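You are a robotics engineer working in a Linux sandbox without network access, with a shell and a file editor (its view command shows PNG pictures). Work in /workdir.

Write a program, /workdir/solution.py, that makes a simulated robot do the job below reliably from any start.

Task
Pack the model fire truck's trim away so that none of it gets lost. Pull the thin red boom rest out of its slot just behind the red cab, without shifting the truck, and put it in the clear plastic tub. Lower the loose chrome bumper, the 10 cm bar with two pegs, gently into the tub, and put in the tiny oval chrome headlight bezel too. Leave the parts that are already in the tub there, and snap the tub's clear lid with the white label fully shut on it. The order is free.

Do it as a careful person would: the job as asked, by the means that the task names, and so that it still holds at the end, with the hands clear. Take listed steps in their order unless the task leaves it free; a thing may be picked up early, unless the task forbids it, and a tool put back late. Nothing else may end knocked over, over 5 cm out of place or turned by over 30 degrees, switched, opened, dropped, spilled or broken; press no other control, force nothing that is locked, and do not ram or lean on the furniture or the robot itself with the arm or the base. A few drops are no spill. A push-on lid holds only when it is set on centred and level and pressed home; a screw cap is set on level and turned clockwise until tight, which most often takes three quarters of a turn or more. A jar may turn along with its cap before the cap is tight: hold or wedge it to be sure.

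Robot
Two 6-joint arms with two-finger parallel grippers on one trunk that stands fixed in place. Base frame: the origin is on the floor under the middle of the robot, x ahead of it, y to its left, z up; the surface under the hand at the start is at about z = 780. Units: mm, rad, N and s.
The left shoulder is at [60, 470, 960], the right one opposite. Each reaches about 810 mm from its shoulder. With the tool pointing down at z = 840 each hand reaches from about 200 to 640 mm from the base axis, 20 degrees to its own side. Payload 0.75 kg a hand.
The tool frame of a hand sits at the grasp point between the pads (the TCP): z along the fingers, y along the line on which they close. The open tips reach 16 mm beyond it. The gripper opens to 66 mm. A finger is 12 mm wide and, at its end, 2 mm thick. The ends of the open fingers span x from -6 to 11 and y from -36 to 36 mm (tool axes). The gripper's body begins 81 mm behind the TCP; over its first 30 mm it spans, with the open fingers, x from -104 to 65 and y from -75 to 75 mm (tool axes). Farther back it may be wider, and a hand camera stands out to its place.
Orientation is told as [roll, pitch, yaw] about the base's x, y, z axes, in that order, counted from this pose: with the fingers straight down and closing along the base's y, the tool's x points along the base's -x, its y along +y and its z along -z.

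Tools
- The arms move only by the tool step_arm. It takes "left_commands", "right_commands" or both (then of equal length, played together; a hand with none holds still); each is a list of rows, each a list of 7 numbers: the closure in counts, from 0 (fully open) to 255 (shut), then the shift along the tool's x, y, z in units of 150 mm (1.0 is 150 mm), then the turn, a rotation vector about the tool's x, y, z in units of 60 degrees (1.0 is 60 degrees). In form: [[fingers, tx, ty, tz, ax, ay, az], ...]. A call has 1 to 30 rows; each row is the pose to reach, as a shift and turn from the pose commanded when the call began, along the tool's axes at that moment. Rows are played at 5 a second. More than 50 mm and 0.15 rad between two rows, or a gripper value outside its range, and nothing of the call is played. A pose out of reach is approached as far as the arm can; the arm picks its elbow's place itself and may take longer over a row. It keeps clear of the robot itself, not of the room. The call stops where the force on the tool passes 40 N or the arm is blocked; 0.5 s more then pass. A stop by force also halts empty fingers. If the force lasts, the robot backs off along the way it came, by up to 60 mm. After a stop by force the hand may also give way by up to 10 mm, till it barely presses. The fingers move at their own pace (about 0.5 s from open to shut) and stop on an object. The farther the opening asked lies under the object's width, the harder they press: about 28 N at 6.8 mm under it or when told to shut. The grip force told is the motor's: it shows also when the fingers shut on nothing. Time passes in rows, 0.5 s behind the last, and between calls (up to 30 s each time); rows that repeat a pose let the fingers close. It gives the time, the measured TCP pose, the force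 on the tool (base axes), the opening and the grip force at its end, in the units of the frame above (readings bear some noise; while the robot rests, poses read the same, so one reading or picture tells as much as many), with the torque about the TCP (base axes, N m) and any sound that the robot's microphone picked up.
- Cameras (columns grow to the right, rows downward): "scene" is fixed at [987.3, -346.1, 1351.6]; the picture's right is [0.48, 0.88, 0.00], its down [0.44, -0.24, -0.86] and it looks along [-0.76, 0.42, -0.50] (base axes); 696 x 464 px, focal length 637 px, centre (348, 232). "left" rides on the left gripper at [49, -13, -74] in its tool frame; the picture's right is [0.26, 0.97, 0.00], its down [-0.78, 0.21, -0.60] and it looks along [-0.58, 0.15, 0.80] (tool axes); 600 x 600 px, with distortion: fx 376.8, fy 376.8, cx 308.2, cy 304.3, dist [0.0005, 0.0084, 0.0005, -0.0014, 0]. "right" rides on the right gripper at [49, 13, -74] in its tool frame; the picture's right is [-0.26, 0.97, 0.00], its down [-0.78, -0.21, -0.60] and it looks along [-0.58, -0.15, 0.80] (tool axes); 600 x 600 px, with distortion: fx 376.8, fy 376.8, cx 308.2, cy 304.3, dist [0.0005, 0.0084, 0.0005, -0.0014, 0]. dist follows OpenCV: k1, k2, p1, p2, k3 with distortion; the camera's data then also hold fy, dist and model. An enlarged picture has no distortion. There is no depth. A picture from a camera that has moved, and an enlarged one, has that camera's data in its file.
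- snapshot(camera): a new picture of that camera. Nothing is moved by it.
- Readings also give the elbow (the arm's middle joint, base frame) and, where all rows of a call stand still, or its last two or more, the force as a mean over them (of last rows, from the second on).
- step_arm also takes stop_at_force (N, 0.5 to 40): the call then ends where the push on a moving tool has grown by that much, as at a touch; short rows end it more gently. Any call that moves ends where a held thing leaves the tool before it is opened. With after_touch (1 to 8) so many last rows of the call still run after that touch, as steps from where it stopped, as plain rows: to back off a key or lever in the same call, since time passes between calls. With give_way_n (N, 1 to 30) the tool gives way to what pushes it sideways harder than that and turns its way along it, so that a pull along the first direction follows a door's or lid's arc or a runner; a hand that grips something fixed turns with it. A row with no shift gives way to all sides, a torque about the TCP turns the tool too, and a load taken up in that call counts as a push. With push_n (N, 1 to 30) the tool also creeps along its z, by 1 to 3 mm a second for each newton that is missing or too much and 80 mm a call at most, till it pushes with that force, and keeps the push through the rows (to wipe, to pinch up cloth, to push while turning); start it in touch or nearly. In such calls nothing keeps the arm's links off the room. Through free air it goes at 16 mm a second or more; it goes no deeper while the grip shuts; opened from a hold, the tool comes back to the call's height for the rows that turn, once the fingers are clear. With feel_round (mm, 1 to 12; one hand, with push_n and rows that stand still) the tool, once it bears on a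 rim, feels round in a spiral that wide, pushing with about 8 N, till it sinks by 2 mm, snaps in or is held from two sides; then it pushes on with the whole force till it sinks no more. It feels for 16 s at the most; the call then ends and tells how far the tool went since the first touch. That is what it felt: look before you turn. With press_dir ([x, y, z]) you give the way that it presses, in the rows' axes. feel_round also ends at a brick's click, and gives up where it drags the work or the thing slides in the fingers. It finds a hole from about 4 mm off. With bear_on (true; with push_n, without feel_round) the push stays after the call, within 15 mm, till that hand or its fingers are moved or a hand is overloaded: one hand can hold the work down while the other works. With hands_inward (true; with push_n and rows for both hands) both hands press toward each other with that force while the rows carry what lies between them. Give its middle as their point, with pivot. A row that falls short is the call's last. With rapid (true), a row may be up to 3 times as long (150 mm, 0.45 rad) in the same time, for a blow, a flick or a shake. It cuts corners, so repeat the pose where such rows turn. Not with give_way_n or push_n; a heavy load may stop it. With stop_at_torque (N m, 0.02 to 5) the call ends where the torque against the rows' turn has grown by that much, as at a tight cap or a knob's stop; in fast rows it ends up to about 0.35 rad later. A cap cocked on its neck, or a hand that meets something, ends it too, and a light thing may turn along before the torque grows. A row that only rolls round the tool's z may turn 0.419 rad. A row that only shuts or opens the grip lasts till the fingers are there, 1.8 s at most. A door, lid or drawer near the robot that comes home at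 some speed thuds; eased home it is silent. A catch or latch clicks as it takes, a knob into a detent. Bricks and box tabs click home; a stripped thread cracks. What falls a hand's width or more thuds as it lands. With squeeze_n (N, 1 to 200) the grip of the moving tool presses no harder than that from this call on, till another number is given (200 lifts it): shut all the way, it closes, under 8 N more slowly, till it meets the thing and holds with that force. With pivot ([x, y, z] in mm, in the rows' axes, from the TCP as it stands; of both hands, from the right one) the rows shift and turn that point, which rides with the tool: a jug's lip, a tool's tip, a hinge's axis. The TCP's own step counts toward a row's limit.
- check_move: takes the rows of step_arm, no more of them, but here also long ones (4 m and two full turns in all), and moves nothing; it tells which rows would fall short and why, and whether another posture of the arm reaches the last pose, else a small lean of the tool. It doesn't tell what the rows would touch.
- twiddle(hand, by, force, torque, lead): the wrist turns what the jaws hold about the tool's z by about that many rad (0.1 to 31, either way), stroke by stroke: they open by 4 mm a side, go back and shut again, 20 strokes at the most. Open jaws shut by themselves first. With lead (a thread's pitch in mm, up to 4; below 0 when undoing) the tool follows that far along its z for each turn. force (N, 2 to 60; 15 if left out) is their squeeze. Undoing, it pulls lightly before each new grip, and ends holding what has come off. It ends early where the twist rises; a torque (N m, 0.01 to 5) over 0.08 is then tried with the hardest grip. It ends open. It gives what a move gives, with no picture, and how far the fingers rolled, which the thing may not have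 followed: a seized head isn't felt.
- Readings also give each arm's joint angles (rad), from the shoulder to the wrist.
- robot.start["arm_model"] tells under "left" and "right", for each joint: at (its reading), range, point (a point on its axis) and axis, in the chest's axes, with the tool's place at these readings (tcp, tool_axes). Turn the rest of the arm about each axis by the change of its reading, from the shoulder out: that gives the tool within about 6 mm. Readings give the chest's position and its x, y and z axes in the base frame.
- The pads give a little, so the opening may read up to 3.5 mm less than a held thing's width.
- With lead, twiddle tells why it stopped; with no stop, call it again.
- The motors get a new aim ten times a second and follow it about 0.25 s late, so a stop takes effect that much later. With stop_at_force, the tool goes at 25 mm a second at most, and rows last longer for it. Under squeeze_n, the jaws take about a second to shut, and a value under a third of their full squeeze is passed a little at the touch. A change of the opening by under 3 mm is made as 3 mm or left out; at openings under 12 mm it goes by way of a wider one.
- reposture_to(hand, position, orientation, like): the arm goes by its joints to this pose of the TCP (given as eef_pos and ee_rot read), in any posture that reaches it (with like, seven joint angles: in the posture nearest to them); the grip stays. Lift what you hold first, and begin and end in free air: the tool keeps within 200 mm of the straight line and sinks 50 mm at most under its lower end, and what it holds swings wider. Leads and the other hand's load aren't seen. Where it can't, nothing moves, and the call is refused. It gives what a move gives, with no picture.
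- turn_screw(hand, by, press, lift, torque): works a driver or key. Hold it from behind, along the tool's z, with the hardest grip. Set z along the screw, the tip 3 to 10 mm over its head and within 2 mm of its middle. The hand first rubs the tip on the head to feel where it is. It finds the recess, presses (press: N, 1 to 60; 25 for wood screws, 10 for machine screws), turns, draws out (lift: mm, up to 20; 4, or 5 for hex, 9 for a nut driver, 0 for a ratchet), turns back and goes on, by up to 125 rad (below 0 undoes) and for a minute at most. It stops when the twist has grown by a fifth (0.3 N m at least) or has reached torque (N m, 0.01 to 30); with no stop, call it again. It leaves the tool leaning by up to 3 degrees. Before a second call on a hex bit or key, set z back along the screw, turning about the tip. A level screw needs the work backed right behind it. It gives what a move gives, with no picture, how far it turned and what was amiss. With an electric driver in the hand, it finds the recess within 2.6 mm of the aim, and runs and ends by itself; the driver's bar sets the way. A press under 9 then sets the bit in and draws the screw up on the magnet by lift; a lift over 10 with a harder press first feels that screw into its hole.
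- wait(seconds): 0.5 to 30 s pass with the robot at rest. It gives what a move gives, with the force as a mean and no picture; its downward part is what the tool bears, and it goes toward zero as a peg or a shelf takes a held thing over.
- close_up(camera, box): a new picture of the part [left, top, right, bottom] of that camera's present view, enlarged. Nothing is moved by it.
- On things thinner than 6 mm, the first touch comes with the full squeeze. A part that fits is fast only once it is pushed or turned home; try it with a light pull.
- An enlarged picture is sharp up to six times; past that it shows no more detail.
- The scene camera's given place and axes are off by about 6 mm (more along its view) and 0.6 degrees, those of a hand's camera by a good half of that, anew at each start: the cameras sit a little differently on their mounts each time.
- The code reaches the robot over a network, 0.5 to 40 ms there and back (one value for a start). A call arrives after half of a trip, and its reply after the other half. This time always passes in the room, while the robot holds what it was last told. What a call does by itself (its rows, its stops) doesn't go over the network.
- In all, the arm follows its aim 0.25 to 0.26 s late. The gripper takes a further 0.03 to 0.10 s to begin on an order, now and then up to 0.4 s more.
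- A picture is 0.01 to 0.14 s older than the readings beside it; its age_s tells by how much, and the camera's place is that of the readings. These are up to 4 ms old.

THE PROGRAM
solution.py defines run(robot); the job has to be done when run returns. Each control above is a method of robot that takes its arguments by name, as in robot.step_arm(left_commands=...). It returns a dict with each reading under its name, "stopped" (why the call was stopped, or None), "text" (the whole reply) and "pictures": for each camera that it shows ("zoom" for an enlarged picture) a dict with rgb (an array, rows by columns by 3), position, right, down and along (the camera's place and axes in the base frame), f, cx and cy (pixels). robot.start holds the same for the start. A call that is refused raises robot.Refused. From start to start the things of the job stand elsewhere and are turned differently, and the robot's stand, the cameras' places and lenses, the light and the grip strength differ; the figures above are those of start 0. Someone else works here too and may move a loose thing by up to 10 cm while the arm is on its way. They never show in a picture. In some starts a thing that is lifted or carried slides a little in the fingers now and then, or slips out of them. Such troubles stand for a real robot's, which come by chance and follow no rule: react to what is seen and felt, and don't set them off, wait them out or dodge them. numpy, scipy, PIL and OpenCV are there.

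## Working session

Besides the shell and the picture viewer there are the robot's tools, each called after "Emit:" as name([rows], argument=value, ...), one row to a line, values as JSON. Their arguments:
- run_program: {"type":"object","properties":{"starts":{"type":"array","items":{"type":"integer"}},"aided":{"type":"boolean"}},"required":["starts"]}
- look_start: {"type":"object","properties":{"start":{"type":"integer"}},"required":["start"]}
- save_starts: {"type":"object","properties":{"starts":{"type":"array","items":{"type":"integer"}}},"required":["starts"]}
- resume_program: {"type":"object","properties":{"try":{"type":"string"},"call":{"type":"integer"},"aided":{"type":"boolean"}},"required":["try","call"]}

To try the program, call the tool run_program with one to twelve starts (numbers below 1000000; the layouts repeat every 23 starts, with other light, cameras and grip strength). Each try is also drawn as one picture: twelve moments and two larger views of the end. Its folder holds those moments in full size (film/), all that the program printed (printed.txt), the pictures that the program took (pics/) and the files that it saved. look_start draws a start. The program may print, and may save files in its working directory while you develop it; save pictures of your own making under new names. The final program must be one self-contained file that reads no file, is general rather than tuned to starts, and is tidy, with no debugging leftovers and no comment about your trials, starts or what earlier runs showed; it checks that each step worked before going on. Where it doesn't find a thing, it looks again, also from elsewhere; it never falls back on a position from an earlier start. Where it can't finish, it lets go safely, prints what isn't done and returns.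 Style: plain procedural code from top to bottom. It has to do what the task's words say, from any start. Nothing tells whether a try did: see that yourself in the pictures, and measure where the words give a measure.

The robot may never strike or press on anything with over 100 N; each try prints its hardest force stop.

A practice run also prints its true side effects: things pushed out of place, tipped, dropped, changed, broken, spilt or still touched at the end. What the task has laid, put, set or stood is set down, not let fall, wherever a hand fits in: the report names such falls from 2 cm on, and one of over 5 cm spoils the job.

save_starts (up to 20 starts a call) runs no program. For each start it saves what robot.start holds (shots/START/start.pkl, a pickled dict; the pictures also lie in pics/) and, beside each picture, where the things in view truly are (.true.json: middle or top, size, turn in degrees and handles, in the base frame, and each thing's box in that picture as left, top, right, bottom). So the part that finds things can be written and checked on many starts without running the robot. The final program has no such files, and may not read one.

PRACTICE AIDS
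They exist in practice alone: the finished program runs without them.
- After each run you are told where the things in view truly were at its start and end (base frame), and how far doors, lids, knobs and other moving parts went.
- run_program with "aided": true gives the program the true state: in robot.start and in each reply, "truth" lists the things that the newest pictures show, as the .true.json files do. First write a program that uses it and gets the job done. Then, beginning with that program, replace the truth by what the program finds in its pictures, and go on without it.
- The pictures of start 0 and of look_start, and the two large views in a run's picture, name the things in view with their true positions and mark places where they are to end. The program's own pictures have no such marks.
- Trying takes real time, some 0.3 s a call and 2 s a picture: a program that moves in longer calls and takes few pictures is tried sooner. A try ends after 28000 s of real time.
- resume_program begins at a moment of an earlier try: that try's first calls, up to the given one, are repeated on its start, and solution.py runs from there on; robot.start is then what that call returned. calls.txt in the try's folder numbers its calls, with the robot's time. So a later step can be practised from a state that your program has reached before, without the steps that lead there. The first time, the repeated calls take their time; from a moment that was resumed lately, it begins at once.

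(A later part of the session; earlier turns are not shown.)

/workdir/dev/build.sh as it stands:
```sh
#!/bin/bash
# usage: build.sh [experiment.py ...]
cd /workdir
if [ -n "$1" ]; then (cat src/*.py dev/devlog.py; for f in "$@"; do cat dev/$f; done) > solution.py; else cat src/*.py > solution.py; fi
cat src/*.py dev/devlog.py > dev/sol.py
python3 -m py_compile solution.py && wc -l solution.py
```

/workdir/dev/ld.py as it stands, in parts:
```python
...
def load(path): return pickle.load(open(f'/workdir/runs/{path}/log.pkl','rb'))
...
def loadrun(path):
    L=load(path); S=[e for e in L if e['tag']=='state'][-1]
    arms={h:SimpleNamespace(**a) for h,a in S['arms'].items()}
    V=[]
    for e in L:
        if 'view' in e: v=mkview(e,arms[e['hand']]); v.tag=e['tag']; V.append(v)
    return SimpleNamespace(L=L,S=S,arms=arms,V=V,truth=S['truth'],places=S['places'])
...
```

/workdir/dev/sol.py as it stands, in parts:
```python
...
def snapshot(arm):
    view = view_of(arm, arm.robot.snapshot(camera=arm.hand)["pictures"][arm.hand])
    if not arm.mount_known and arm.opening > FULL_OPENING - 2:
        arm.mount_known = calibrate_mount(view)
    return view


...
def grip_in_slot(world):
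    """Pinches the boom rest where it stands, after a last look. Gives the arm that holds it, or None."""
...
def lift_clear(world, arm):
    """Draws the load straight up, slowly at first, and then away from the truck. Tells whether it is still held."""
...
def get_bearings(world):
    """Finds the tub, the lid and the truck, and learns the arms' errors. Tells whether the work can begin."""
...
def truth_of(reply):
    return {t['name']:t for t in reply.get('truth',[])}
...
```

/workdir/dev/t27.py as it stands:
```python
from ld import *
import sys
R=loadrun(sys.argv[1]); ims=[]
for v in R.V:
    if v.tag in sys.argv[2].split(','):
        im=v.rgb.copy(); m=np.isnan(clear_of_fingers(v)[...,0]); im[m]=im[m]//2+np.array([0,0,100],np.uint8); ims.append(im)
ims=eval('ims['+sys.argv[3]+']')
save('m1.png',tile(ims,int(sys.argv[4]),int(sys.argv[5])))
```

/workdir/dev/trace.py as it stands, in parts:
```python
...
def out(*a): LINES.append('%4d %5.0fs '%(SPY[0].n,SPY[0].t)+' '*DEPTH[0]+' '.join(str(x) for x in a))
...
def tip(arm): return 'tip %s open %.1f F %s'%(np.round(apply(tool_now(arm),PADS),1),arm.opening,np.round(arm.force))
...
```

```bash
cd /workdir; python3 dev/digest.py 028 | cut -c1-400; sed -n '1,140p' runs/028_start15/trace.txt | cut -c1-190 | tail -120
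```

```text
028_start12 cal@ ['37'] bot.83 bur.59 bur.58 bot.85 bel.82 bel.83 bel.79 bel.80
   take lbu:14.1 lbu:14.1 lbo:2.5 lbe:6.7 lbe:6.7 rli:7.6 rli:7.6 | afar ++++++++++++ | TTTTTTTT insp TTTT
    DROP@67 stow!67 DROP@162 stow!162 DROP@222 SETF SETT [3.3 5.4 2.7 4.8] NUDGE [1.5 2. 1.4 1.9] P22T [ 0. 0.5 -0.1 0.4]
028_start13 cal@ ['37'] bot.88 bur.61 bur.58 bot.87 bel.73 bel.73 bel.71
   take lbu:14.2 lbu:14.2 lbo:2.5 lbe:6.7 lbe:6.3 rli:7.8 rli:7.8 rli:7.8 | afar ++++++++++++ | TTTTTTTT insp TTTT
    DROP@69 stow!69 DROP@165 stow!165 SLIP@216 SETF DROP@241 SETF SETT [1.3 1. 2. 1.7] P10T [ 0. -0.2 0.6 0.4]
028_start14 cal@ ['37'] bot.86 bur.63 bur.63 bur.63 bot.86 bel.80 bel.77
   take lbu:14.0 lbu:14.0 lbo:2.4 lbe:6.5 lbe:5.7 rli:7.6 lli:7.6 | afar ++-++++++-++ | TTTTTTTT insp TTTT
    DROP@71 stow!71 DROP@168 stow!168 DROP@224 SETF SETT [3.2 4.9 2. 3.7] NUDGE [1.5 1.7 1.5 1.7] P16T [0.1 0.2 0.1 0.2]
028_start15 cal@ ['39'] bot.84 bur.57 bur.59 bur.51 bur.38 bue.61 bue.68 bue.73 bue.73 bur.42 bur.39 bue.63 bue.67 bue.73 bue.73 bue.74 bue.73 bur.37 bur.35 bur.48 bur.45 bur.38 bur.34 bue.71 bur.50 bur.46 bur.44 bur.48 bur.39 bur.33 bur.36 bur.34 bur.27 bue.71 bue.72 bur.45 bur.47 bur.38 bur.34 bur.35 bur.36 bue.72 bue.72 bur.35 bur.33 bue.73 bue.73 bue.72 bot.87 bel.78 bel.89
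   take lbu:14.2 lbu:0.0! lbu:0.0! rbu:9.2 lbu:0.0! rbu:8.9 lbu:0.0! lbu:0.0! rbu:9.2 lbu:0.0! rbu:9.2 rbu:9.2 lbo:2.3 lbe:6.9 lbe:6.9 rli:7.6 | afar +-+++++++-+++++ | TTTTTTTTTTT insp TTTT
    DROP@69 stow!69 SURVEY@127 SURVEY@155 arr!198 stow!198 SURVEY@218 stow!266 SURVEY@286 arr!356 stow!356 SURVEY@376 arr!427 stow!427 SURVEY@447 arr!482 stow!482 DROP@546 stow!546 DROP@609 SETF arr!626 arr!643 arr!660 arr!679 arr!696 arr!713 arr!732 arr!749 arr!766 arr!785 arr!802 arr!819 arr!838 arr!855 arr!872
  66   139s   tub_in_place  -> True 
  69   144s      !! DROPPED bumper tip [433.  191.5 850.5] open 0.0 F [-9.  8.  2.]
  69   144s  stow  left -> False 
  72   150s      TRUTH chrome bumper [414.0, 265.0, 792.0] 83.0 0
  72   150s   likely_places  (view) bumper -> (<412.5 254.9 780.0 y-4.2 t0.0>) 
  72   150s    best_grasp  bumper <412.5 254.9 780.0 y-4.2 t0.0> -> (left <415.5 254.7 798.0 y175.8 t0.0> [ 0.6 -0.2 -0.8]) 
  75   161s     match_closely view bumper <410.5 255.9 780.0 y-4.2 t0.0> -> (0.59 <409.0 256.4 780.0 y-7.8 t0.0>) 
  75   161s    confirm  view bumper [412.5 254.9 780. ] (110 110) -> <409.0 256.4 780.0 y-7.8 t0.0> 
  86   177s    arrive left <412.0 256.0 799.5 y172.2 t0.0> [ 0.6 -0.2 -0.8] -> True off [-0.4 -0.5 -0.4] F [-12.   7.   4.]
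  88   180s    take left bumper <409.0 256.4 780.0 y-7.8 t0.0> 14.60 -> False tip [410.8 256.4 781.8] open 0.0 F [-11.   7.   3.]
  91   185s    let_go left 36.00 -> None tip [412.1 256.3 854.6] open 36.0 F [ -1.  -0. -10.]
  91   185s    best_grasp  bumper <409.0 256.4 780.0 y-7.8 t0.0> -> (left <412.0 256.0 798.0 y172.2 t0.0> [ 0.6 -0.2 -0.8]) 
  94   194s       TRUTH chrome bumper [416.0, 176.0, 792.0] 82.0 0
  94   194s    confirm  view bumper [409.  256.4 780. ] (110 110) -> None 
  94   194s   grip_lying  bumper <412.5 254.9 780.0 y-4.2 t0.0> -> None 
  94   194s   likely_places  (view) bumper on its face -> () 
  96   198s   likely_places  (view) bumper -> (<414.0 167.3 780.0 y-4.2 t0.0>) 
  96   198s    best_grasp  bumper <414.0 167.3 780.0 y-4.2 t0.0> -> (left <417.3 171.5 802.3 y175.8 t16.0> [ 0.6 -0.3 -0.8]) 
  99   210s     match_closely view bumper <409.0 166.8 780.0 y-13.1 t0.0> -> (0.51 <411.1 167.4 780.0 y-8.4 t0.0>) 
  99   210s    confirm  view bumper [414.  167.3 780. ] (110 110) -> <411.1 167.4 780.0 y-8.4 t0.0> 
 105   219s    arrive left <414.7 171.3 803.8 y171.6 t16.0> [ 0.6 -0.3 -0.8] -> True off [-0.9 -0.5 -0.1] F [-12.   6.   4.]
 107   222s    take left bumper <411.1 167.4 780.0 y-8.4 t0.0> 14.60 -> False tip [413.5 167.2 787.3] open 0.0 F [-9.  5.  4.]
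 110   227s    let_go left 36.00 -> None tip [411.5 169.4 856.6] open 36.0 F [-1. -0. -9.]
 110   227s    best_grasp  bumper <411.1 167.4 780.0 y-8.4 t0.0> -> (left <410.1 172.3 804.1 y174.2 t24.0> [ 0.6 -0.3 -0.8]) 
 113   234s       TRUTH parts tub [380.0, 77.0, 805.0] -91.0 0
 113   234s       TRUTH chrome bumper [414.0, 168.0, 792.0] 82.0 0
 114   234s     match_closely view bumper <410.6 159.4 780.0 y-4.2 t0.0> -> (0.38 <409.5 159.5 780.0 y-7.8 t0.0>) 
 114   234s    confirm  view bumper [411.1 167.4 780. ] (110 110) -> None 
 114   234s   grip_lying  bumper <414.0 167.3 780.0 y-4.2 t0.0> -> None 
 114   234s   likely_places  (view) bumper on its face -> () 
 127   254s   survey  0.00 370.00 -> None 
 127   254s   likely_places  (view view view view) bumper -> (<408.0 159.6 780.0 y-13.1 t0.0>) 
 127   254s    best_grasp  bumper <408.0 159.6 780.0 y-13.1 t0.0> -> None 
 127   254s   grip_lying  bumper <408.0 159.6 780.0 y-13.1 t0.0> -> None 
 127   254s   likely_places  (view view view view) bumper on its face -> (<570.0 -558.5 780.0 y100.1 t0.0>) 
 127   254s    best_grasp  bumper on its face <570.0 -558.5 780.0 y100.1 t0.0> -> (right <570.1 -559.2 799.0 y100.1 t8.0> [ 0.6  0.1 -0.8]) 
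 131   279s     match_closely view bumper on its face <581.5 -610.0 780.0 y91.0 t0.0> -> (0.61 <549.0 -602.8 780.0 y88.6 t0.0>) 
 131   279s    confirm  view bumper on its face [ 570.  -558.5  780. ] (110 110) -> <549.0 -602.8 780.0 y88.6 t0.0> 
 131   279s    best_grasp  bumper on its face <549.0 -602.8 780.0 y88.6 t0.0> -> (right <549.0 -603.5 799.0 y88.6 t8.0> [ 0.6 -0.  -0.8]) 
 134   300s     match_closely view bumper on its face <512.5 -619.8 780.0 y91.0 t0.0> -> (0.68 <511.8 -615.7 780.0 y89.8 t0.0>) 
 134   300s    confirm  view bumper on its face [ 549.  -602.8  780. ] (110 110) -> <511.8 -615.7 780.0 y89.8 t0.0> 
 134   300s    best_grasp  bumper on its face <511.8 -615.7 780.0 y89.8 t0.0> -> (right <511.8 -616.5 799.0 y89.8 t8.0> [ 0.6 -0.  -0.8]) 
 137   318s     match_closely view bumper on its face <509.8 -628.2 780.0 y91.0 t0.0> -> (0.73 <509.6 -628.5 780.0 y91.0 t0.0>) 
 137   318s    confirm  view bumper on its face [ 511.8 -615.7  780. ] (110 110) -> <509.6 -628.5 780.0 y91.0 t0.0> 
 137   318s    best_grasp  bumper on its face <509.6 -628.5 780.0 y91.0 t0.0> -> (right <509.6 -629.2 799.0 y91.0 t8.0> [ 0.6 -0.1 -0.8]) 
 140   336s     match_closely view bumper on its face <509.1 -621.5 780.0 y91.0 t0.0> -> (0.73 <509.6 -622.5 780.0 y91.0 t0.0>) 
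 140   336s    confirm  view bumper on its face [ 509.6 -628.5  780. ] (110 110) -> <509.6 -622.5 780.0 y91.0 t0.0> 
 140   336s   grip_lying  bumper on its face <570.0 -558.5 780.0 y100.1 t0.0> -> None 
 155   364s   survey  0.70 430.00 -> None 
 155   364s   likely_places  (view view view view) bumper -> (<409.5 159.0 780.0 y-13.1 t0.0> <571.5 -563.1 780.0 y-84.3 t0.0>) 
 155   364s    best_grasp  bumper <409.5 159.0 780.0 y-13.1 t0.0> -> None 
 155   364s   grip_lying  bumper <409.5 159.0 780.0 y-13.1 t0.0> -> None 
 155   364s    best_grasp  bumper <571.5 -563.1 780.0 y-84.3 t0.0> -> (right <571.6 -563.8 799.0 y95.7 t8.0> [ 0.6  0.  -0.8]) 
 159   390s     match_closely view bumper <512.5 -661.1 780.0 y88.9 t0.0> -> (0.42 <512.6 -675.1 780.0 y91.3 t0.0>) 
 159   390s    confirm  view bumper [ 571.5 -563.1  780. ] (110 110) -> <512.6 -675.1 780.0 y91.3 t0.0> 
 159   390s    best_grasp  bumper <512.6 -675.1 780.0 y91.3 t0.0> -> (right <512.7 -678.1 798.0 y91.3 t0.0> [ 0.6 -0.1 -0.8]) 
 162   412s     match_closely view bumper <510.6 -657.6 780.0 y88.9 t0.0> -> (0.39 <511.5 -655.5 780.0 y91.3 t0.0>) 
 162   412s    confirm  view bumper [ 512.6 -675.1  780. ] (110 110) -> None 
 162   412s   grip_lying  bumper <571.5 -563.1 780.0 y-84.3 t0.0> -> None 
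 162   412s   likely_places  (view view view view) bumper on its face -> (<571.5 -564.6 780.0 y91.0 t0.0> <502.5 -582.6 780.0 y91.0 t0.0>) 
 162   412s    best_grasp  bumper on its face <571.5 -564.6 780.0 y91.0 t0.0> -> (right <571.5 -565.3 799.0 y91.0 t8.0> [ 0.6  0.  -0.8]) 
 165   428s     match_closely view bumper on its face <548.5 -602.6 780.0 y91.0 t0.0> -> (0.63 <549.4 -603.6 780.0 y88.6 t0.0>) 
 165   428s    confirm  view bumper on its face [ 571.5 -564.6  780. ] (110 110) -> <549.4 -603.6 780.0 y88.6 t0.0> 
 165   428s    best_grasp  bumper on its face <549.4 -603.6 780.0 y88.6 t0.0> -> (right <549.4 -604.4 799.0 y88.6 t8.0> [ 0.6 -0.  -0.8]) 
 168   445s     match_closely view bumper on its face <512.9 -617.6 780.0 y91.0 t0.0> -> (0.67 <511.9 -613.2 780.0 y89.8 t0.0>) 
 168   445s    confirm  view bumper on its face [ 549.4 -603.6  780. ] (110 110) -> <511.9 -613.2 780.0 y89.8 t0.0> 
 168   445s    best_grasp  bumper on its face <511.9 -613.2 780.0 y89.8 t0.0> -> (right <511.9 -613.9 799.0 y89.8 t8.0> [ 0.6 -0.  -0.8]) 
 171   460s     match_closely view bumper on its face <509.9 -627.2 780.0 y91.0 t0.0> -> (0.73 <509.6 -616.8 780.0 y91.0 t0.0>) 
 171   460s    confirm  view bumper on its face [ 511.9 -613.2  780. ] (110 110) -> <509.6 -616.8 780.0 y91.0 t0.0> 
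 171   460s    best_grasp  bumper on its face <509.6 -616.8 780.0 y91.0 t0.0> -> (right <509.6 -617.6 799.0 y91.0 t8.0> [ 0.6 -0.  -0.8]) 
 174   476s     match_closely view bumper on its face <509.1 -627.8 780.0 y91.0 t0.0> -> (0.73 <509.2 -628.1 780.0 y91.0 t0.0>) 
 174   476s    confirm  view bumper on its face [ 509.6 -616.8  780. ] (110 110) -> <509.2 -628.1 780.0 y91.0 t0.0> 
 174   476s   grip_lying  bumper on its face <571.5 -564.6 780.0 y91.0 t0.0> -> None 
 174   476s    best_grasp  bumper on its face <502.5 -582.6 780.0 y91.0 t0.0> -> (right <502.5 -583.3 799.0 y91.0 t8.0> [ 0.6  0.  -0.8]) 
 177   493s     match_closely view bumper on its face <509.5 -631.1 780.0 y91.0 t0.0> -> (0.74 <508.8 -627.4 780.0 y91.0 t0.0>) 
 177   493s    confirm  view bumper on its face [ 502.5 -582.6  780. ] (110 110) -> <508.8 -627.4 780.0 y91.0 t0.0> 
 177   493s    best_grasp  bumper on its face <508.8 -627.4 780.0 y91.0 t0.0> -> (right <508.9 -628.2 799.0 y91.0 t8.0> [ 0.6 -0.1 -0.8]) 
 180   511s     match_closely view bumper on its face <509.8 -629.4 780.0 y91.0 t0.0> -> (0.73 <509.6 -628.9 780.0 y91.0 t0.0>) 
 180   511s    confirm  view bumper on its face [ 508.8 -627.4  780. ] (110 110) -> <509.6 -628.9 780.0 y91.0 t0.0> 
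 186   519s    arrive right <509.6 -629.6 800.5 y91.0 t8.0> [ 0.6 -0.1 -0.8] -> True off [-0.4 -0.8 -0.5] F [-16.   4.   4.]
 188   522s    take right bumper on its face <509.6 -628.9 780.0 y91.0 t0.0> 12.00 -> True tip [ 511.1 -628.9  783.2] open 9.2 F [-17.   5.   3.]
 188   522s   grip_lying  bumper on its face <502.5 -582.6 780.0 y91.0 t0.0> -> right 
 188   522s  pick  bumper -> right 
 189   527s   lift_clear  right -> True 
 190   527s    tub_off_from_afar  -> [-2.7 -6.3 -0. ] 
 190   527s   tub_in_place  -> True 
 198   546s   arrive right <419.0 78.6 808.8 y-73.3 t24.0> [-0. -0. -1.] -> False off [-5.   0.5 -4.6] F [17. 20. 16.]
 198   546s  stow  right -> False 
 202   556s      TRUTH parts tub [374.0, 72.0, 805.0] -94.0 0
 202   556s   likely_places  (view) bumper -> (<412.5 159.0 780.0 y-4.2 t0.0>) 
 202   556s    best_grasp  bumper <412.5 159.0 780.0 y-4.2 t0.0> -> None 
 202   556s   grip_lying  bumper <412.5 159.0 780.0 y-4.2 t0.0> -> None 
 202   556s   likely_places  (view) bumper on its face -> () 
 204   558s   likely_places  (view) bumper -> (<409.5 158.6 780.0 y-13.1 t0.0>) 
 204   558s    best_grasp  bumper <409.5 158.6 780.0 y-13.1 t0.0> -> None 
 204   558s   grip_lying  bumper <409.5 158.6 780.0 y-13.1 t0.0> -> None 
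 204   558s   likely_places  (view) bumper on its face -> () 
 213   575s       !! stopped None ['heard: thud']
 218   580s   survey  0.00 370.00 -> None 
 218   580s   likely_places  (view view view view) bumper -> (<346.5 -336.3 780.0 y0.0 t0.0> <408.0 159.6 780.0 y-13.1 t0.0> <367.5 -337.8 780.0 y177.9 t0.0>) 
 218   580s    best_grasp  bumper <346.5 -336.3 780.0 y0.0 t0.0> -> (right <347.2 -336.3 799.0 y180.0 t8.0> [ 0.5  0.4 -0.8]) 
 221   607s     match_closely view bumper <340.0 -336.8 780.0 y177.9 t0.0> -> (0.37 <340.9 -335.9 780.0 y179.1 t0.0>) 
 222   607s     match_closely view bumper <397.0 -339.8 780.0 y0.0 t0.0> -> (0.35 <344.0 -339.7 780.0 y0.0 t0.0>) 
 222   607s    confirm  view bumper [ 346.5 -336.3  780. ] (110 110) -> None 
 222   607s   grip_lying  bumper <346.5 -336.3 780.0 y0.0 t0.0> -> None 
 222   607s    best_grasp  bumper <408.0 159.6 780.0 y-13.1 t0.0> -> (left <411.9 163.3 802.3 y166.9 t16.0> [ 0.6 -0.3 -0.8]) 
 226   621s     match_closely view bumper <407.5 159.1 780.0 y-13.1 t0.0> -> (0.48 <410.0 159.3 780.0 y-8.4 t0.0>) 
 226   621s    confirm  view bumper [408.  159.6 780. ] (110 110) -> <410.0 159.3 780.0 y-8.4 t0.0> 
 232   629s    arrive left <413.6 163.2 803.8 y171.6 t16.0> [ 0.6 -0.3 -0.8] -> True off [-0.1  0.5  0.2] F [-14.   8.   4.]
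 234   632s    take left bumper <410.0 159.3 780.0 y-8.4 t0.0> 14.60 -> False tip [411.2 158.5 787.3] open 0.0 F [-11.   5.   5.]
 237   637s    let_go left 36.00 -> None tip [411.  157.  855.3] open 36.0 F [-2.  1. -9.]
 237   637s    best_grasp  bumper <410.0 159.3 780.0 y-8.4 t0.0> -> (left <413.6 163.2 802.3 y171.6 t16.0> [ 0.6 -0.3 -0.8]) 
 240   646s       TRUTH chrome bumper [413.0, 159.0, 792.0] 82.0 0
 241   646s     match_closely view bumper <406.5 149.8 780.0 y-13.1 t0.0> -> (0.45 <408.6 149.9 780.0 y-8.4 t0.0>) 
 241   646s    confirm  view bumper [410.  159.3 780. ] (110 110) -> <408.6 149.9 780.0 y-8.4 t0.0> 
 241   646s    best_grasp  bumper <408.6 149.9 780.0 y-8.4 t0.0> -> None 
 241   646s   grip_lying  bumper <408.0 159.6 780.0 y-13.1 t0.0> -> None 
 241   646s    best_grasp  bumper <367.5 -337.8 780.0 y177.9 t0.0> -> (right <372.7 -338.0 798.1 y177.9 t8.0> [ 0.5  0.4 -0.8]) 
 245   672s     match_closely view bumper <344.5 -336.8 780.0 y177.9 t0.0> -> (0.38 <343.8 -335.9 780.0 y179.1 t0.0>) 
 246   672s     match_closely view bumper <401.5 -339.8 780.0 y0.0 t0.0> -> (0.34 <385.1 -340.5 780.0 y-1.2 t0.0>) 
```

```bash
cd /workdir/dev; cat > t33.py <<'EOF'
from ld import *
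import sys
R=loadrun(sys.argv[1])
for i,v in enumerate(R.V[:70]): print(i,v.tag,v.rgb.shape[0],end=' | ')
EOF
python3 t33.py 028_start15; python3 t27.py 028_start15 grip_lying,pick 0:12 4 360
```

```text
0 survey 600 | 1 survey 600 | 2 survey 600 | 3 survey 600 | 4 survey 600 | 5 survey 600 | 6 calibrate 600 | 7 calibrate 600 | 8 calibrate 600 | 9 calibrate 600 | 10 calibrate 600 | 11 calibrate 600 | 12 calibrate 600 | 13 calibrate 600 | 14 calibrate 600 | 15 calibrate 600 | 16 find_truck 600 | 17 find_truck 600 | 18 find_ring 600 | 19 inspect_tub 600 | 20 inspect_tub 600 | 21 grip_lying 600 | 22 grip_lying 600 | 23 pick 600 | 24 grip_lying 600 | 25 grip_lying 600 | 26 grip_lying 600 | 27 pick 600 | 28 grip_lying 600 | 29 grip_lying 600 | 30 grip_lying 600 | 31 grip_lying 600 | 32 survey 600 | 33 survey 600 | 34 survey 600 | 35 survey 600 | 36 survey 600 | 37 survey 600 | 38 grip_lying 600 | 39 grip_lying 600 | 40 grip_lying 600 | 41 grip_lying 600 | 42 grip_lying 600 | 43 grip_lying 600 | 44 grip_lying 600 | 45 grip_lying 600 | 46 survey 600 | 47 survey 600 | 48 survey 600 | 49 survey 600 | 50 survey 600 | 51 survey 600 | 52 grip_lying 600 | 53 grip_lying 600 | 54 grip_lying 600 | 55 grip_lying 600 | 56 grip_lying 600 | 57 grip_lying 600 | 58 grip_lying 600 | 59 grip_lying 600 | 60 grip_lying 600 | 61 grip_lying 600 | 62 grip_lying 600 | 63 grip_lying 600 | 64 grip_lying 600 | 65 grip_lying 600 | 66 grip_lying 600 | 67 grip_lying 600 | 68 pick 600 | 69 pick 600 | 
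```

View /workdir/dev/m1.png

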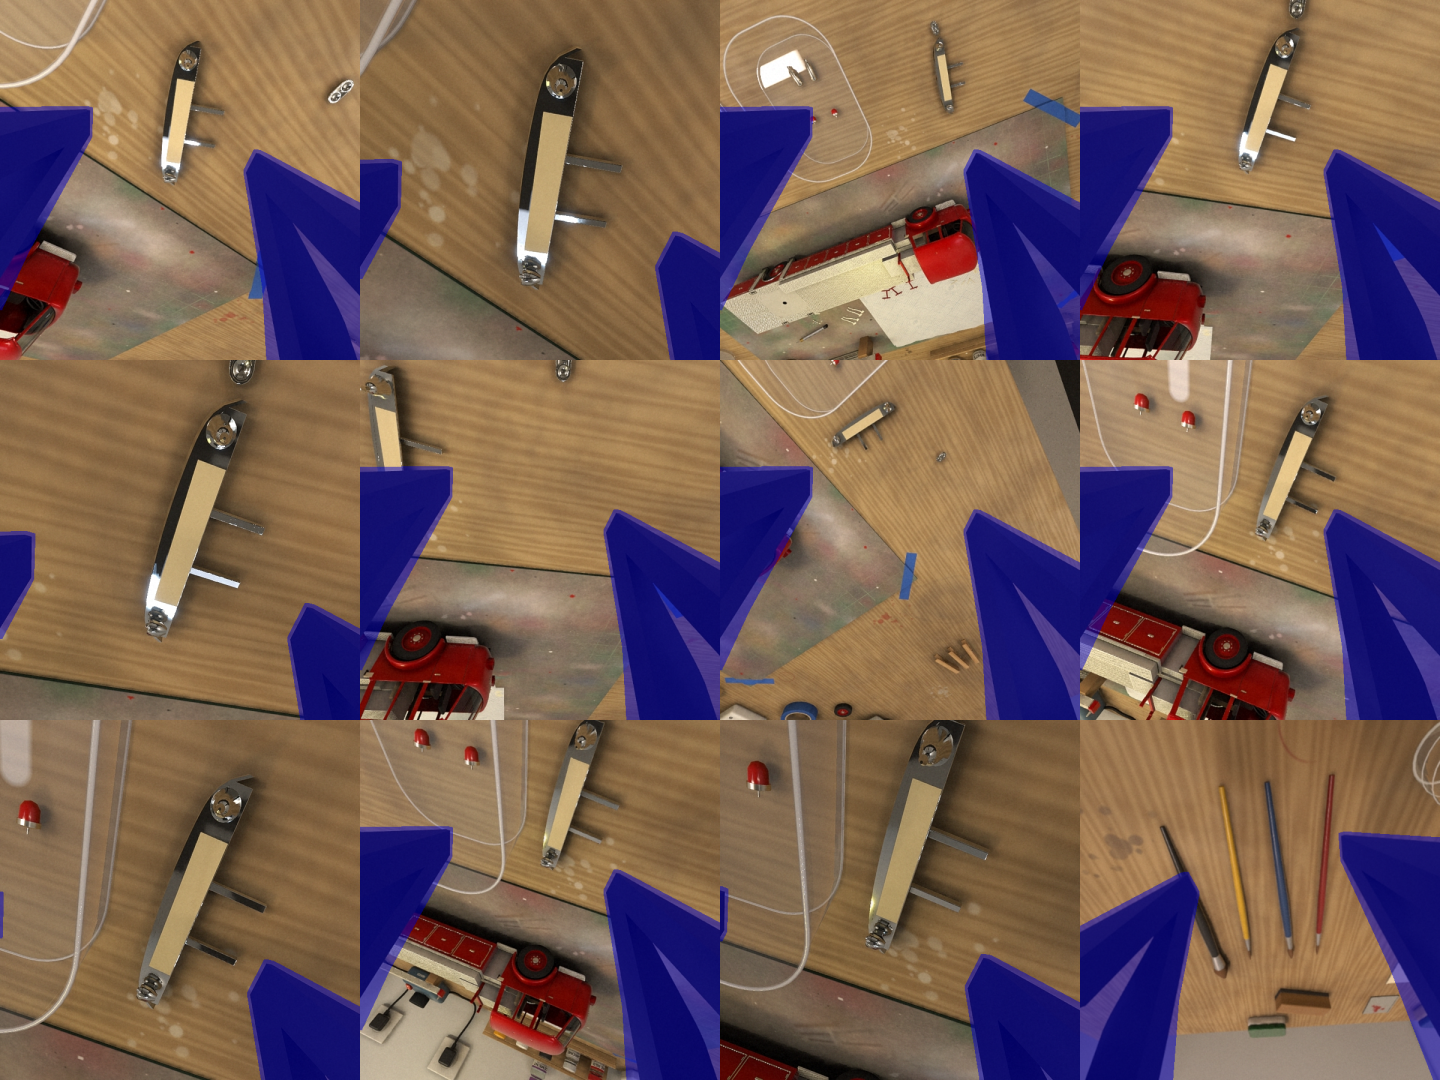

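```bash
cd /workdir; python3 - <<'EOF'
import json,glob
for f in sorted(glob.glob('shots/*/pics/*scene*.true.json')+glob.glob('shots/*/*scene*.true.json'))[:1]:
    d=json.load(open(f)); 
    for t in (d if isinstance(d,list) else d['things']):
        if any(k in t['name'] for k in('wheel','bumper','boom','truck')): print(t)
EOF
grep -n "grip_in_slot\|boom rest\|arrive" runs/028_start12/trace.txt | sed -n '1,16p' | cut -c1-220
```

```text
{'name': 'boom rest', 'centre': [638.0, 53.0, 854.0], 'size': [3.0, 42.0, 27.0], 'yaw': -89.0, 'tilt': 0, 'foot_top_z': [841.0, 868.0], 'box': [504, 380, 535, 421]}
{'name': 'chrome bumper', 'centre': [376.0, 179.0, 792.0], 'size': [37.0, 96.0, 25.0], 'yaw': -89.0, 'tilt': 0, 'foot_top_z': [780.0, 805.0], 'box': [440, 273, 482, 313]}
{'name': 'model fire truck', 'centre': [640.0, -49.0, 824.0], 'size': [452.0, 101.0, 66.0], 'yaw': -89.0, 'tilt': 0, 'foot_top_z': [790.0, 857.0], 'box': [308, 368, 615, 464]}
{'name': 'rear left wheel', 'centre': [608.0, -175.0, 804.0], 'moves': 'turns', 'axis': [1.0, 0.02, 0.0], 'pivot': [608.0, -175.0, 804.0], 'now': -0.0, 'shut_open': [0.0, 360.0]}
{'name': 'front left wheel', 'centre': [595.0, 104.0, 804.0], 'moves': 'turns', 'axis': [1.0, 0.02, 0.0], 'pivot': [595.0, 104.0, 804.0], 'now': -0.0, 'shut_open': [0.0, 360.0]}
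{'name': 'truck cab', 'centre': [637.0, 128.0, 841.0], 'size': [111.0, 99.0, 76.0], 'yaw': -89.0, 'tilt': 0, 'foot_top_z': [803.0, 879.0], 'box': [503, 341, 619, 456]}
{'name': 'front right wheel', 'centre': [679.0, 106.0, 804.0], 'moves': 'turns', 'axis': [1.0, 0.02, 0.0], 'pivot': [679.0, 106.0, 804.0], 'now': -0.0, 'shut_open': [0.0, 360.0], 'box': [561, 429, 591, 461]}
3:  43    91s   match_closely view boom rest in its slot <637.0 52.0 780.0 y0.0 t0.0> -> (0.83 <637.2 52.0 780.0 y0.0 t0.0>) 
4:  43    91s  confirm  view boom rest in its slot [638.  61. 780.] (90 130) arr -> <637.2 52.0 780.0 y0.0 t0.0> 
14:  60   131s    arrive left <378.6 313.2 799.5 y-178.6 t0.0> [ 0.6 -0.1 -0.8] -> True off [ 0.2 -0.8 -0. ] F [-10.   4.   6.]
29:  79   171s    arrive left <358.1 225.3 799.5 y154.8 t0.0> [ 0.6 -0.3 -0.8] -> True off [-0.9  0.4  0.5] F [-11.   7.   4.]
37:  90   193s   arrive left <345.6 31.3 800.4 y43.2 t0.0> [-0. -0. -1.] -> True off [0.1 0.3 0. ] F [ 3. -6.  5.]
48: 108   224s     match_closely view boom rest in its slot <637.2 51.0 780.0 y0.0 t0.0> -> (0.85 <637.2 50.9 780.0 y0.0 t0.0>) 
49: 108   224s    confirm  view boom rest in its slot [637.2  52.  780. ] (90 130) arr -> <637.2 50.9 780.0 y0.0 t0.0> 
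50: 114   233s    arrive left <609.9 50.9 871.7 y0.0 t47.0> [ 0.6  0.  -0.8] -> True off [0.1 0.7 0.1] F [-23.  23.   1.]
51: 115   235s    take left boom rest <637.2 52.4 849.8 y0.0 t90.0> 3.00 -> True tip [623.9  50.4 862.9] open 2.5 F [-9.  8.  1.]
52: 115   235s   grip_in_slot  -> left 
53: 115   235s  pick  boom rest -> left 
55: 118   244s        TRUTH boom rest [541.0, 54.0, 891.0] -89.0 1
59: 124   255s   arrive left <404.0 41.4 829.2 y15.8 t24.0> [-0. -0. -1.] -> True off [-0.3 -0.3  0.6] F [ 2. -4.  7.]
60: 125   255s        TRUTH boom rest [422.0, 38.0, 801.0] -79.0 33
65: 133   271s       TRUTH boom rest [418.0, 50.0, 783.0] -112.0 90
70: 138   279s pack  boom rest -> True 
```

```bash
cd /workdir; cat > dev/exp_j.py <<'EOF'


# ---- when does the truck roll? (development only)
ON=[False]
_play=play
def spy_truck(arm,s):
    x=arm.robot.snapshot(camera='scene'); T=truth_of(x)
    w=[t['now'] for n,t in T.items() if 'wheel' in n]
    out('   ??',s,'wheel',w,'rest',T.get('boom rest',{}).get('centre'),tip(arm))
def play(arm,aims,**k):
    if ON[0] and len(aims)>5 and arm.load:
        for i in range(0,len(aims),3):
            r=_play(arm,aims[i:i+3],**k); spy_truck(arm,'part')
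        return r
    r=_play(arm,aims,**k)
    if ON[0]: spy_truck(arm,len(aims))
    return r
_see_slot=see_slot
def do_job(world,undone):
    get_bearings(world)
    def see(*a):
        r=_see_slot(*a); ON[0]=True; return r
    globals()['see_slot']=see
    arm=grip_in_slot(world)
    lift_clear(world,arm); ON[0]=False
    arm.load=None
def park(arm,_p=park):
    if WORLD[0] is None or WORLD[0].taken is None: _p(arm)
EOF
dev/build.sh trace.py exp_j.py
```

```text
1756 solution.py
```

Emit:
run_program(starts=[12,14], aided=true)

```text
start 12: the program ran to its end; ended at 142 s after 92 calls; force stops 0; side effects: boom rest is still touched; picture: runs/029_start12/film.png
truly, at the start (base frame, mm): boom rest middle [638.0, 53.0, 854.0], turned -89.0 degrees; parts tub middle [390.0, 19.0, 805.0], turned 73.0 degrees; chrome bumper middle [376.0, 303.0, 792.0], turned -88.0 degrees; headlight bezel middle [354.0, 183.0, 782.0], turned -139.0 degrees; tub lid middle [380.0, -150.0, 783.0], turned -90.0 degrees; roof beacon middle [368.0, 5.0, 786.0], turned 69.0 degrees; model extinguisher middle [425.0, -9.0, 785.0], turned 69.0 degrees; roof beacon middle [379.0, 35.0, 786.0], turned 69.0 degrees; model extinguisher middle [432.0, 12.0, 785.0], turned 79.0 degrees; rear left wheel middle [608.0, -175.0, 804.0], turned to -0.0 degrees (shut 0.0, open 360.0); model fire truck middle [640.0, -49.0, 824.0], turned -89.0 degrees; magnifier head middle [652.0, 268.0, 1254.0], turned to -0.0 degrees (shut -15.0, open 60.0); front left wheel middle [595.0, 104.0, 804.0], turned to -0.0 degrees (shut 0.0, open 360.0); truck cab middle [637.0, 128.0, 841.0], turned -89.0 degrees
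truly, at the end (base frame, mm): boom rest middle [540.0, 51.0, 893.0], turned -88.0 degrees; parts tub middle [390.0, 19.0, 805.0], turned 73.0 degrees; chrome bumper middle [376.0, 303.0, 792.0], turned -88.0 degrees; headlight bezel middle [354.0, 183.0, 782.0], turned -139.0 degrees; front left wheel middle [595.0, 106.0, 804.0], turned to -5.6 degrees (shut 0.0, open 360.0); model extinguisher middle [432.0, 12.0, 785.0], turned 79.0 degrees; model fire truck middle [639.0, -47.0, 824.0], turned -89.0 degrees; truck cab middle [637.0, 130.0, 841.0], turned -89.0 degrees; model extinguisher middle [425.0, -9.0, 785.0], turned 69.0 degrees; rear left wheel middle [608.0, -173.0, 804.0], turned to -5.6 degrees (shut 0.0, open 360.0); tub lid middle [380.0, -150.0, 783.0], turned -90.0 degrees; ladder bracket middle [760.0, 26.0, 785.0], turned 129.0 degrees; mirror head middle [752.0, 130.0, 785.0], turned -90.0 degrees; ladder bracket middle [762.0, -11.0, 785.0], turned -98.0 degrees; mirror strut middle [763.0, 130.0, 785.0], turned -90.0 degrees; ladder bracket middle [764.0, -34.0, 785.0], turned 63.0 degrees
truly, parts that move: rear left wheel turns from 0 (shut) to 360 (open) degrees: -0 at the start, -5.6 to -0 on the way, -5.6 at the end; magnifier head turns from -15 (shut) to 60 (open) degrees: -0 at the start, -0 to -0 on the way, -0 at the end; front left wheel turns from 0 (shut) to 360 (open) degrees: -0 at the start, -5.8 to 2.1 on the way, -5.6 at the end; clothes peg leg turns from 0 (shut) to 14 (open) degrees: -0 at the start, -0 to -0 on the way, -0 at the end; clothes peg leg turns from 0 (shut) to 14 (open) degrees: -0 at the start, -0 to -0 on the way, -0 at the end; clothes peg leg turns from 0 (shut) to 14 (open) degrees: -0 at the start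, -0 to -0 on the way, -0 at the end; clothes peg leg turns from 0 (shut) to 14 (open) degrees: -0 at the start, -0 to -0 on the way, -0 at the end
Not done: bumper, boom rest, bezel, lid

start 14: the program ran to its end; ended at 149 s after 101 calls; force stops 0; side effects: boom rest is still touched; picture: runs/029_start14/film.png
truly, at the start (base frame, mm): boom rest middle [638.0, 53.0, 854.0], turned -89.0 degrees; parts tub middle [372.0, 47.0, 805.0], turned -140.0 degrees; chrome bumper middle [450.0, 289.0, 792.0], turned -30.0 degrees; headlight bezel middle [300.0, 299.0, 782.0], turned 7.0 degrees; tub lid middle [380.0, -150.0, 783.0], turned -90.0 degrees; roof beacon middle [372.0, 28.0, 786.0], turned -144.0 degrees; roof beacon middle [398.0, 47.0, 786.0], turned -144.0 degrees; model extinguisher middle [340.0, 76.0, 785.0], turned -134.0 degrees; model extinguisher middle [358.0, 89.0, 785.0], turned -144.0 degrees; magnifier head middle [652.0, 268.0, 1254.0], turned to -0.0 degrees (shut -15.0, open 60.0); rear left wheel middle [608.0, -175.0, 804.0], turned to -0.0 degrees (shut 0.0, open 360.0); model fire truck middle [640.0, -49.0, 824.0], turned -89.0 degrees; front left wheel middle [595.0, 104.0, 804.0], turned to -0.0 degrees (shut 0.0, open 360.0); truck cab middle [637.0, 128.0, 841.0], turned -89.0 degrees
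truly, at the end (base frame, mm): boom rest middle [539.0, 51.0, 891.0], turned -90.0 degrees; parts tub middle [372.0, 47.0, 805.0], turned -140.0 degrees; chrome bumper middle [450.0, 289.0, 792.0], turned -30.0 degrees; headlight bezel middle [300.0, 299.0, 782.0], turned 7.0 degrees; front left wheel middle [595.0, 103.0, 804.0], turned to 2.4 degrees (shut 0.0, open 360.0); truck cab middle [637.0, 127.0, 841.0], turned -89.0 degrees; model fire truck middle [640.0, -50.0, 824.0], turned -89.0 degrees; roof beacon middle [398.0, 47.0, 786.0], turned -144.0 degrees; roof beacon middle [372.0, 28.0, 786.0], turned -144.0 degrees; model extinguisher middle [358.0, 89.0, 785.0], turned -144.0 degrees; model extinguisher middle [340.0, 76.0, 785.0], turned -134.0 degrees; tub lid middle [380.0, -150.0, 783.0], turned -90.0 degrees; ladder bracket middle [760.0, 26.0, 785.0], turned 129.0 degrees; mirror head middle [752.0, 130.0, 785.0], turned -90.0 degrees; ladder bracket middle [762.0, -11.0, 785.0], turned -98.0 degrees; mirror strut middle [763.0, 130.0, 785.0], turned -90.0 degrees
truly, parts that move: magnifier head turns from -15 (shut) to 60 (open) degrees: -0 at the start, -0 to -0 on the way, -0 at the end; rear left wheel turns from 0 (shut) to 360 (open) degrees: -0 at the start, -0 to -0 on the way, -0 at the end; front left wheel turns from 0 (shut) to 360 (open) degrees: -0 at the start, -0 to 5.6 on the way, 2.4 at the end; clothes peg leg turns from 0 (shut) to 14 (open) degrees: -0 at the start, -0 to -0 on the way, -0 at the end; clothes peg leg turns from 0 (shut) to 14 (open) degrees: -0 at the start, -0 to -0 on the way, -0 at the end; clothes peg leg turns from 0 (shut) to 14 (open) degrees: -0 at the start, -0 to -0 on the way, -0 at the end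; clothes peg leg turns from 0 (shut) to 14 (open) degrees: -0 at the start, -0 to -0 on the way, -0 at the end
Not done: bumper, boom rest, bezel, lid
```

```bash
cd /workdir; for s in 12 14; do grep -h "??\|arrive\|take\|match_closely" runs/029_start$s/trace.txt | cut -c1-170; echo; done
```

```text
  43    92s   match_closely view boom rest in its slot <638.0 52.2 780.0 y0.0 t0.0> -> (0.84 <637.5 52.1 780.0 y0.0 t0.0>) 
  56   118s   match_closely view boom rest in its slot <637.5 51.1 780.0 y0.0 t0.0> -> (0.85 <637.4 51.1 780.0 y2.2 t0.0>) 
  58   121s     ?? 4 wheel [-0.0] rest [638.0, 53.0, 854.0] tip [588.2  41.4 912.6] open 13.7 F [ 6. -8.  5.]
  60   122s      ?? 3 wheel [-0.0] rest [638.0, 53.0, 854.0] tip [602.5  51.5 891.1] open 13.7 F [-19.  20.   2.]
  62   124s      ?? 6 wheel [-0.0] rest [638.0, 53.0, 854.0] tip [612.7  48.  878.4] open 13.7 F [-20.  20.   1.]
  64   125s      ?? 4 wheel [-0.0] rest [638.0, 53.0, 854.0] tip [618.2  50.8 871.5] open 13.7 F [-13.  14.   3.]
  66   126s      ?? 4 wheel [-0.0] rest [638.0, 53.0, 854.0] tip [622.3  50.3 867. ] open 13.7 F [-22.  22.   2.]
  68   128s      ?? 3 wheel [-0.0] rest [638.0, 53.0, 854.0] tip [624.4  50.5 863. ] open 13.7 F [-23.  22.   2.]
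  68   128s  arrive left <610.2 50.1 871.7 y2.2 t47.0> [ 0.6  0.  -0.8] -> True off [-0.5  0.1  0. ] F [-23.  22.   2.]
  70   130s      ?? 6 wheel [2.1] rest [638.0, 53.0, 855.0] tip [624.5  50.2 863. ] open 2.5 F [-19.  20.   1.]
  70   130s  take left boom rest <637.4 52.6 849.8 y2.2 t90.0> 3.00 -> True tip [624.5  50.2 863. ] open 2.5 F [-19.  20.   1.]
  72   131s     ?? part wheel [1.2] rest [639.0, 53.0, 855.0] tip [624.7  50.3 863.9] open 2.5 F [-11.  11.  -3.]
  74   132s     ?? part wheel [-1.0] rest [639.0, 54.0, 857.0] tip [625.6  51.2 865.4] open 2.5 F [  9. -10.  -7.]
  76   133s     ?? part wheel [-5.5] rest [639.0, 55.0, 863.0] tip [625.3  52.1 871.3] open 2.5 F [-2.  1. -9.]
  78   134s     ?? part wheel [-5.6] rest [639.0, 54.0, 871.0] tip [625.6  51.1 879.5] open 2.5 F [-1.  2. -8.]
  80   135s     ?? part wheel [-5.6] rest [640.0, 54.0, 883.0] tip [626.4  50.4 891.7] open 2.5 F [-4.  4. -8.]
  82   136s     ?? part wheel [-5.6] rest [632.0, 53.0, 890.0] tip [618.1  50.4 899.2] open 2.5 F [ 25. -28.  -1.]
  84   138s     ?? part wheel [-5.6] rest [607.0, 52.0, 889.0] tip [593.7  49.3 897.9] open 2.5 F [ 22. -25.  -2.]
  86   139s     ?? part wheel [-5.6, -5.6] rest [585.0, 53.0, 892.0] tip [571.6  50.  900.2] open 2.5 F [ 19. -24.  -3.]
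  88   140s     ?? part wheel [-5.6, -5.6] rest [563.0, 51.0, 892.0] tip [549.4  48.6 900.1] open 2.5 F [ 17. -22.  -4.]
  90   141s     ?? part wheel [-5.6, -5.6] rest [541.0, 51.0, 893.0] tip [526.7  48.2 901.9] open 2.5 F [ 15. -19.  -4.]
  92   142s     ?? part wheel [-5.6, -5.6] rest [540.0, 51.0, 893.0] tip [526.3  48.3 901.8] open 2.5 F [ 16. -19.  -4.]

  43    91s   match_closely view boom rest in its slot <643.0 59.4 780.0 y0.0 t0.0> -> (0.87 <642.2 58.9 780.0 y2.2 t0.0>) 
  57   119s   match_closely view boom rest in its slot <642.2 57.9 780.0 y0.0 t0.0> -> (0.85 <641.9 58.1 780.0 y2.2 t0.0>) 
  59   121s     ?? 4 wheel [-0.0] rest [638.0, 53.0, 854.0] tip [594.1  42.9 908.2] open 13.8 F [-10.  12.  -0.]
  61   122s      ?? 3 wheel [-0.0] rest [638.0, 53.0, 854.0] tip [608.   56.7 891.6] open 13.8 F [ 2. -4.  6.]
  63   124s      ?? 6 wheel [-0.0] rest [638.0, 53.0, 854.0] tip [616.6  56.3 877.9] open 13.8 F [-20.  20.   2.]
  65   125s      ?? 4 wheel [-0.0] rest [638.0, 53.0, 854.0] tip [621.7  58.  871.4] open 13.8 F [-20.  20.   1.]
  67   127s      ?? 4 wheel [-0.0] rest [638.0, 53.0, 854.0] tip [625.7  58.3 866.9] open 13.8 F [-20.  20.   1.]
  69   128s      ?? 3 wheel [-0.0] rest [638.0, 53.0, 854.0] tip [628.6  56.1 862.6] open 13.8 F [-21.  23.   2.]
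  71   129s      ?? 4 wheel [-0.0] rest [638.0, 53.0, 854.0] tip [607.7  60.2 881.7] open 13.8 F [ 22. -26.  -4.]
  73   131s      ?? 7 wheel [-0.0] rest [638.0, 53.0, 854.0] tip [616.8  54.3 887. ] open 13.8 F [-15.  18.   2.]
  75   133s      ?? 5 wheel [-0.0] rest [638.0, 53.0, 854.0] tip [621.4  56.  877.1] open 13.8 F [-17.  16.   2.]
  77   134s      ?? 4 wheel [-0.0] rest [638.0, 53.0, 854.0] tip [625.4  56.8 868.4] open 13.8 F [-18.  19.   3.]
  79   135s      ?? 4 wheel [-0.0] rest [638.0, 53.0, 854.0] tip [628.8  58.3 863.2] open 13.8 F [-19.  19.   2.]
  79   135s  arrive left <614.7 57.1 871.7 y2.2 t47.0> [ 0.6  0.  -0.8] -> True off [-0.4 -0.7 -0.2] F [-19.  19.   2.]
  81   137s      ?? 6 wheel [5.6] rest [640.0, 51.0, 855.0] tip [630.4  57.5 863.7] open 1.9 F [-16.  17.   2.]
  81   137s  take left boom rest <641.9 59.6 849.8 y2.2 t90.0> 3.00 -> True tip [630.4  57.5 863.7] open 1.9 F [-16.  17.   2.]
  83   138s     ?? part wheel [3.9] rest [640.0, 52.0, 855.0] tip [630.3  57.9 864.2] open 1.9 F [-2.  1. -4.]
  85   140s     ?? part wheel [4.8] rest [639.0, 52.0, 858.0] tip [630.4  57.9 866.5] open 1.9 F [  8. -10.  -8.]
  87   141s     ?? part wheel [2.7] rest [639.0, 53.0, 863.0] tip [629.9  58.7 872.1] open 1.9 F [ 0. -1. -8.]
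  89   142s     ?? part wheel [2.6] rest [639.0, 53.0, 870.0] tip [630.1  59.  878.7] open 1.9 F [ 1. -0. -7.]
  91   143s     ?? part wheel [2.4] rest [639.0, 53.0, 878.0] tip [630.1  59.5 886.5] open 1.9 F [ 1.  0. -8.]
  93   144s     ?? part wheel [2.4] rest [631.0, 53.0, 890.0] tip [622.5  59.  899.3] open 1.9 F [ 24. -26.  -3.]
  95   145s     ?? part wheel [2.4] rest [606.0, 52.0, 891.0] tip [596.8  58.  899.9] open 1.9 F [ 21. -24.  -3.]
  97   146s     ?? part wheel [2.4] rest [581.0, 52.0, 891.0] tip [572.2  57.1 900.6] open 1.9 F [ 17. -22.  -4.]
  99   148s     ?? part wheel [2.4] rest [556.0, 51.0, 891.0] tip [547.3  56.6 900.6] open 1.9 F [ 16. -21.  -4.]
 101   149s     ?? part wheel [2.4] rest [539.0, 51.0, 891.0] tip [530.   55.7 901.2] open 1.9 F [ 15. -19.  -4.]
```

```bash
cd /workdir; awk '$1>=596 && $1<=665' runs/028_start15/trace.txt | cut -c1-190
```

```text
 600  1391s   arrive right <382.0 -163.1 798.2 y-178.8 t0.2> -> True off [ 0.5  0.5 -0.2] F [-10. -11.   5.]
 601  1392s   take right lid <377.8 -101.6 780.3 y1.2 t0.2> 7.60 -> True tip [ 379.  -163.1  782.5] open 7.6 F [-8. -7.  5.]
 601  1392s  grip_lid  -> right 
 605  1401s      TRUTH tub lid [378.0, -102.0, 854.0] -89.0 1
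 605  1401s   refit_ring  view tub -> True <333.7 50.6 780.6 y172.4 t0.0>
 605  1401s   see_lid view <376.0 -101.6 847.7 y1.3 t0.7> -> <377.8 -99.9 850.4 y0.9 t0.8> <-63.6 143.3 69.7 y-171.5 t0.8>
 609  1407s      !! DROPPED lid tip [ 363.8 -126.3  851.7] open 0.0 F [-2. -1. -0.]
 609  1407s  set_lid_on  right -> False 
 613  1418s      TRUTH boom rest [379.0, 34.0, 783.0] 145.0 90
 613  1418s      TRUTH tub lid [367.0, -70.0, 809.0] -90.0 26
 613  1418s   refit_ring  view lid -> True <366.7 -66.5 806.1 y-0.2 t25.9>
 613  1418s  find_ring  right lid -> view 
 613  1418s   best_pinch  -> (right <3.0 -61.5 18.0 y180.0 t0.0>) 
 626  1438s   arrive right <370.1 -130.3 795.2 y179.8 t26.3> -> False off [-0.1  0.3 -4.9] F [-16. -16.  15.]
 629  1443s   let_go right 24.00 -> None tip [ 366.9 -123.6  856.7] open 23.8 F [ -0.  -0. -10.]
 629  1443s   best_pinch  -> (right <3.0 -61.5 18.0 y180.0 t0.0>) 
 632  1448s      TRUTH boom rest [379.0, 34.0, 783.0] 158.0 90
 643  1464s   arrive right <369.9 -130.2 795.0 y179.7 t26.4> -> False off [-1.4  0.5 -5.2] F [-16. -18.  16.]
 646  1468s   let_go right 24.00 -> None tip [ 368.6 -124.1  853.8] open 24.4 F [-1.  0. -9.]
 646  1468s   best_pinch  -> (right <3.0 -61.5 18.0 y180.0 t0.0>) 
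 660  1488s   arrive right <369.9 -130.3 795.0 y179.7 t26.4> -> False off [-0.1  1.6 -5.5] F [-16. -18.  21.]
 663  1493s   let_go right 24.00 -> None tip [ 365.8 -125.7  852.9] open 24.4 F [ -1.  -0. -11.]
 663  1493s  grip_lid  -> None 
```

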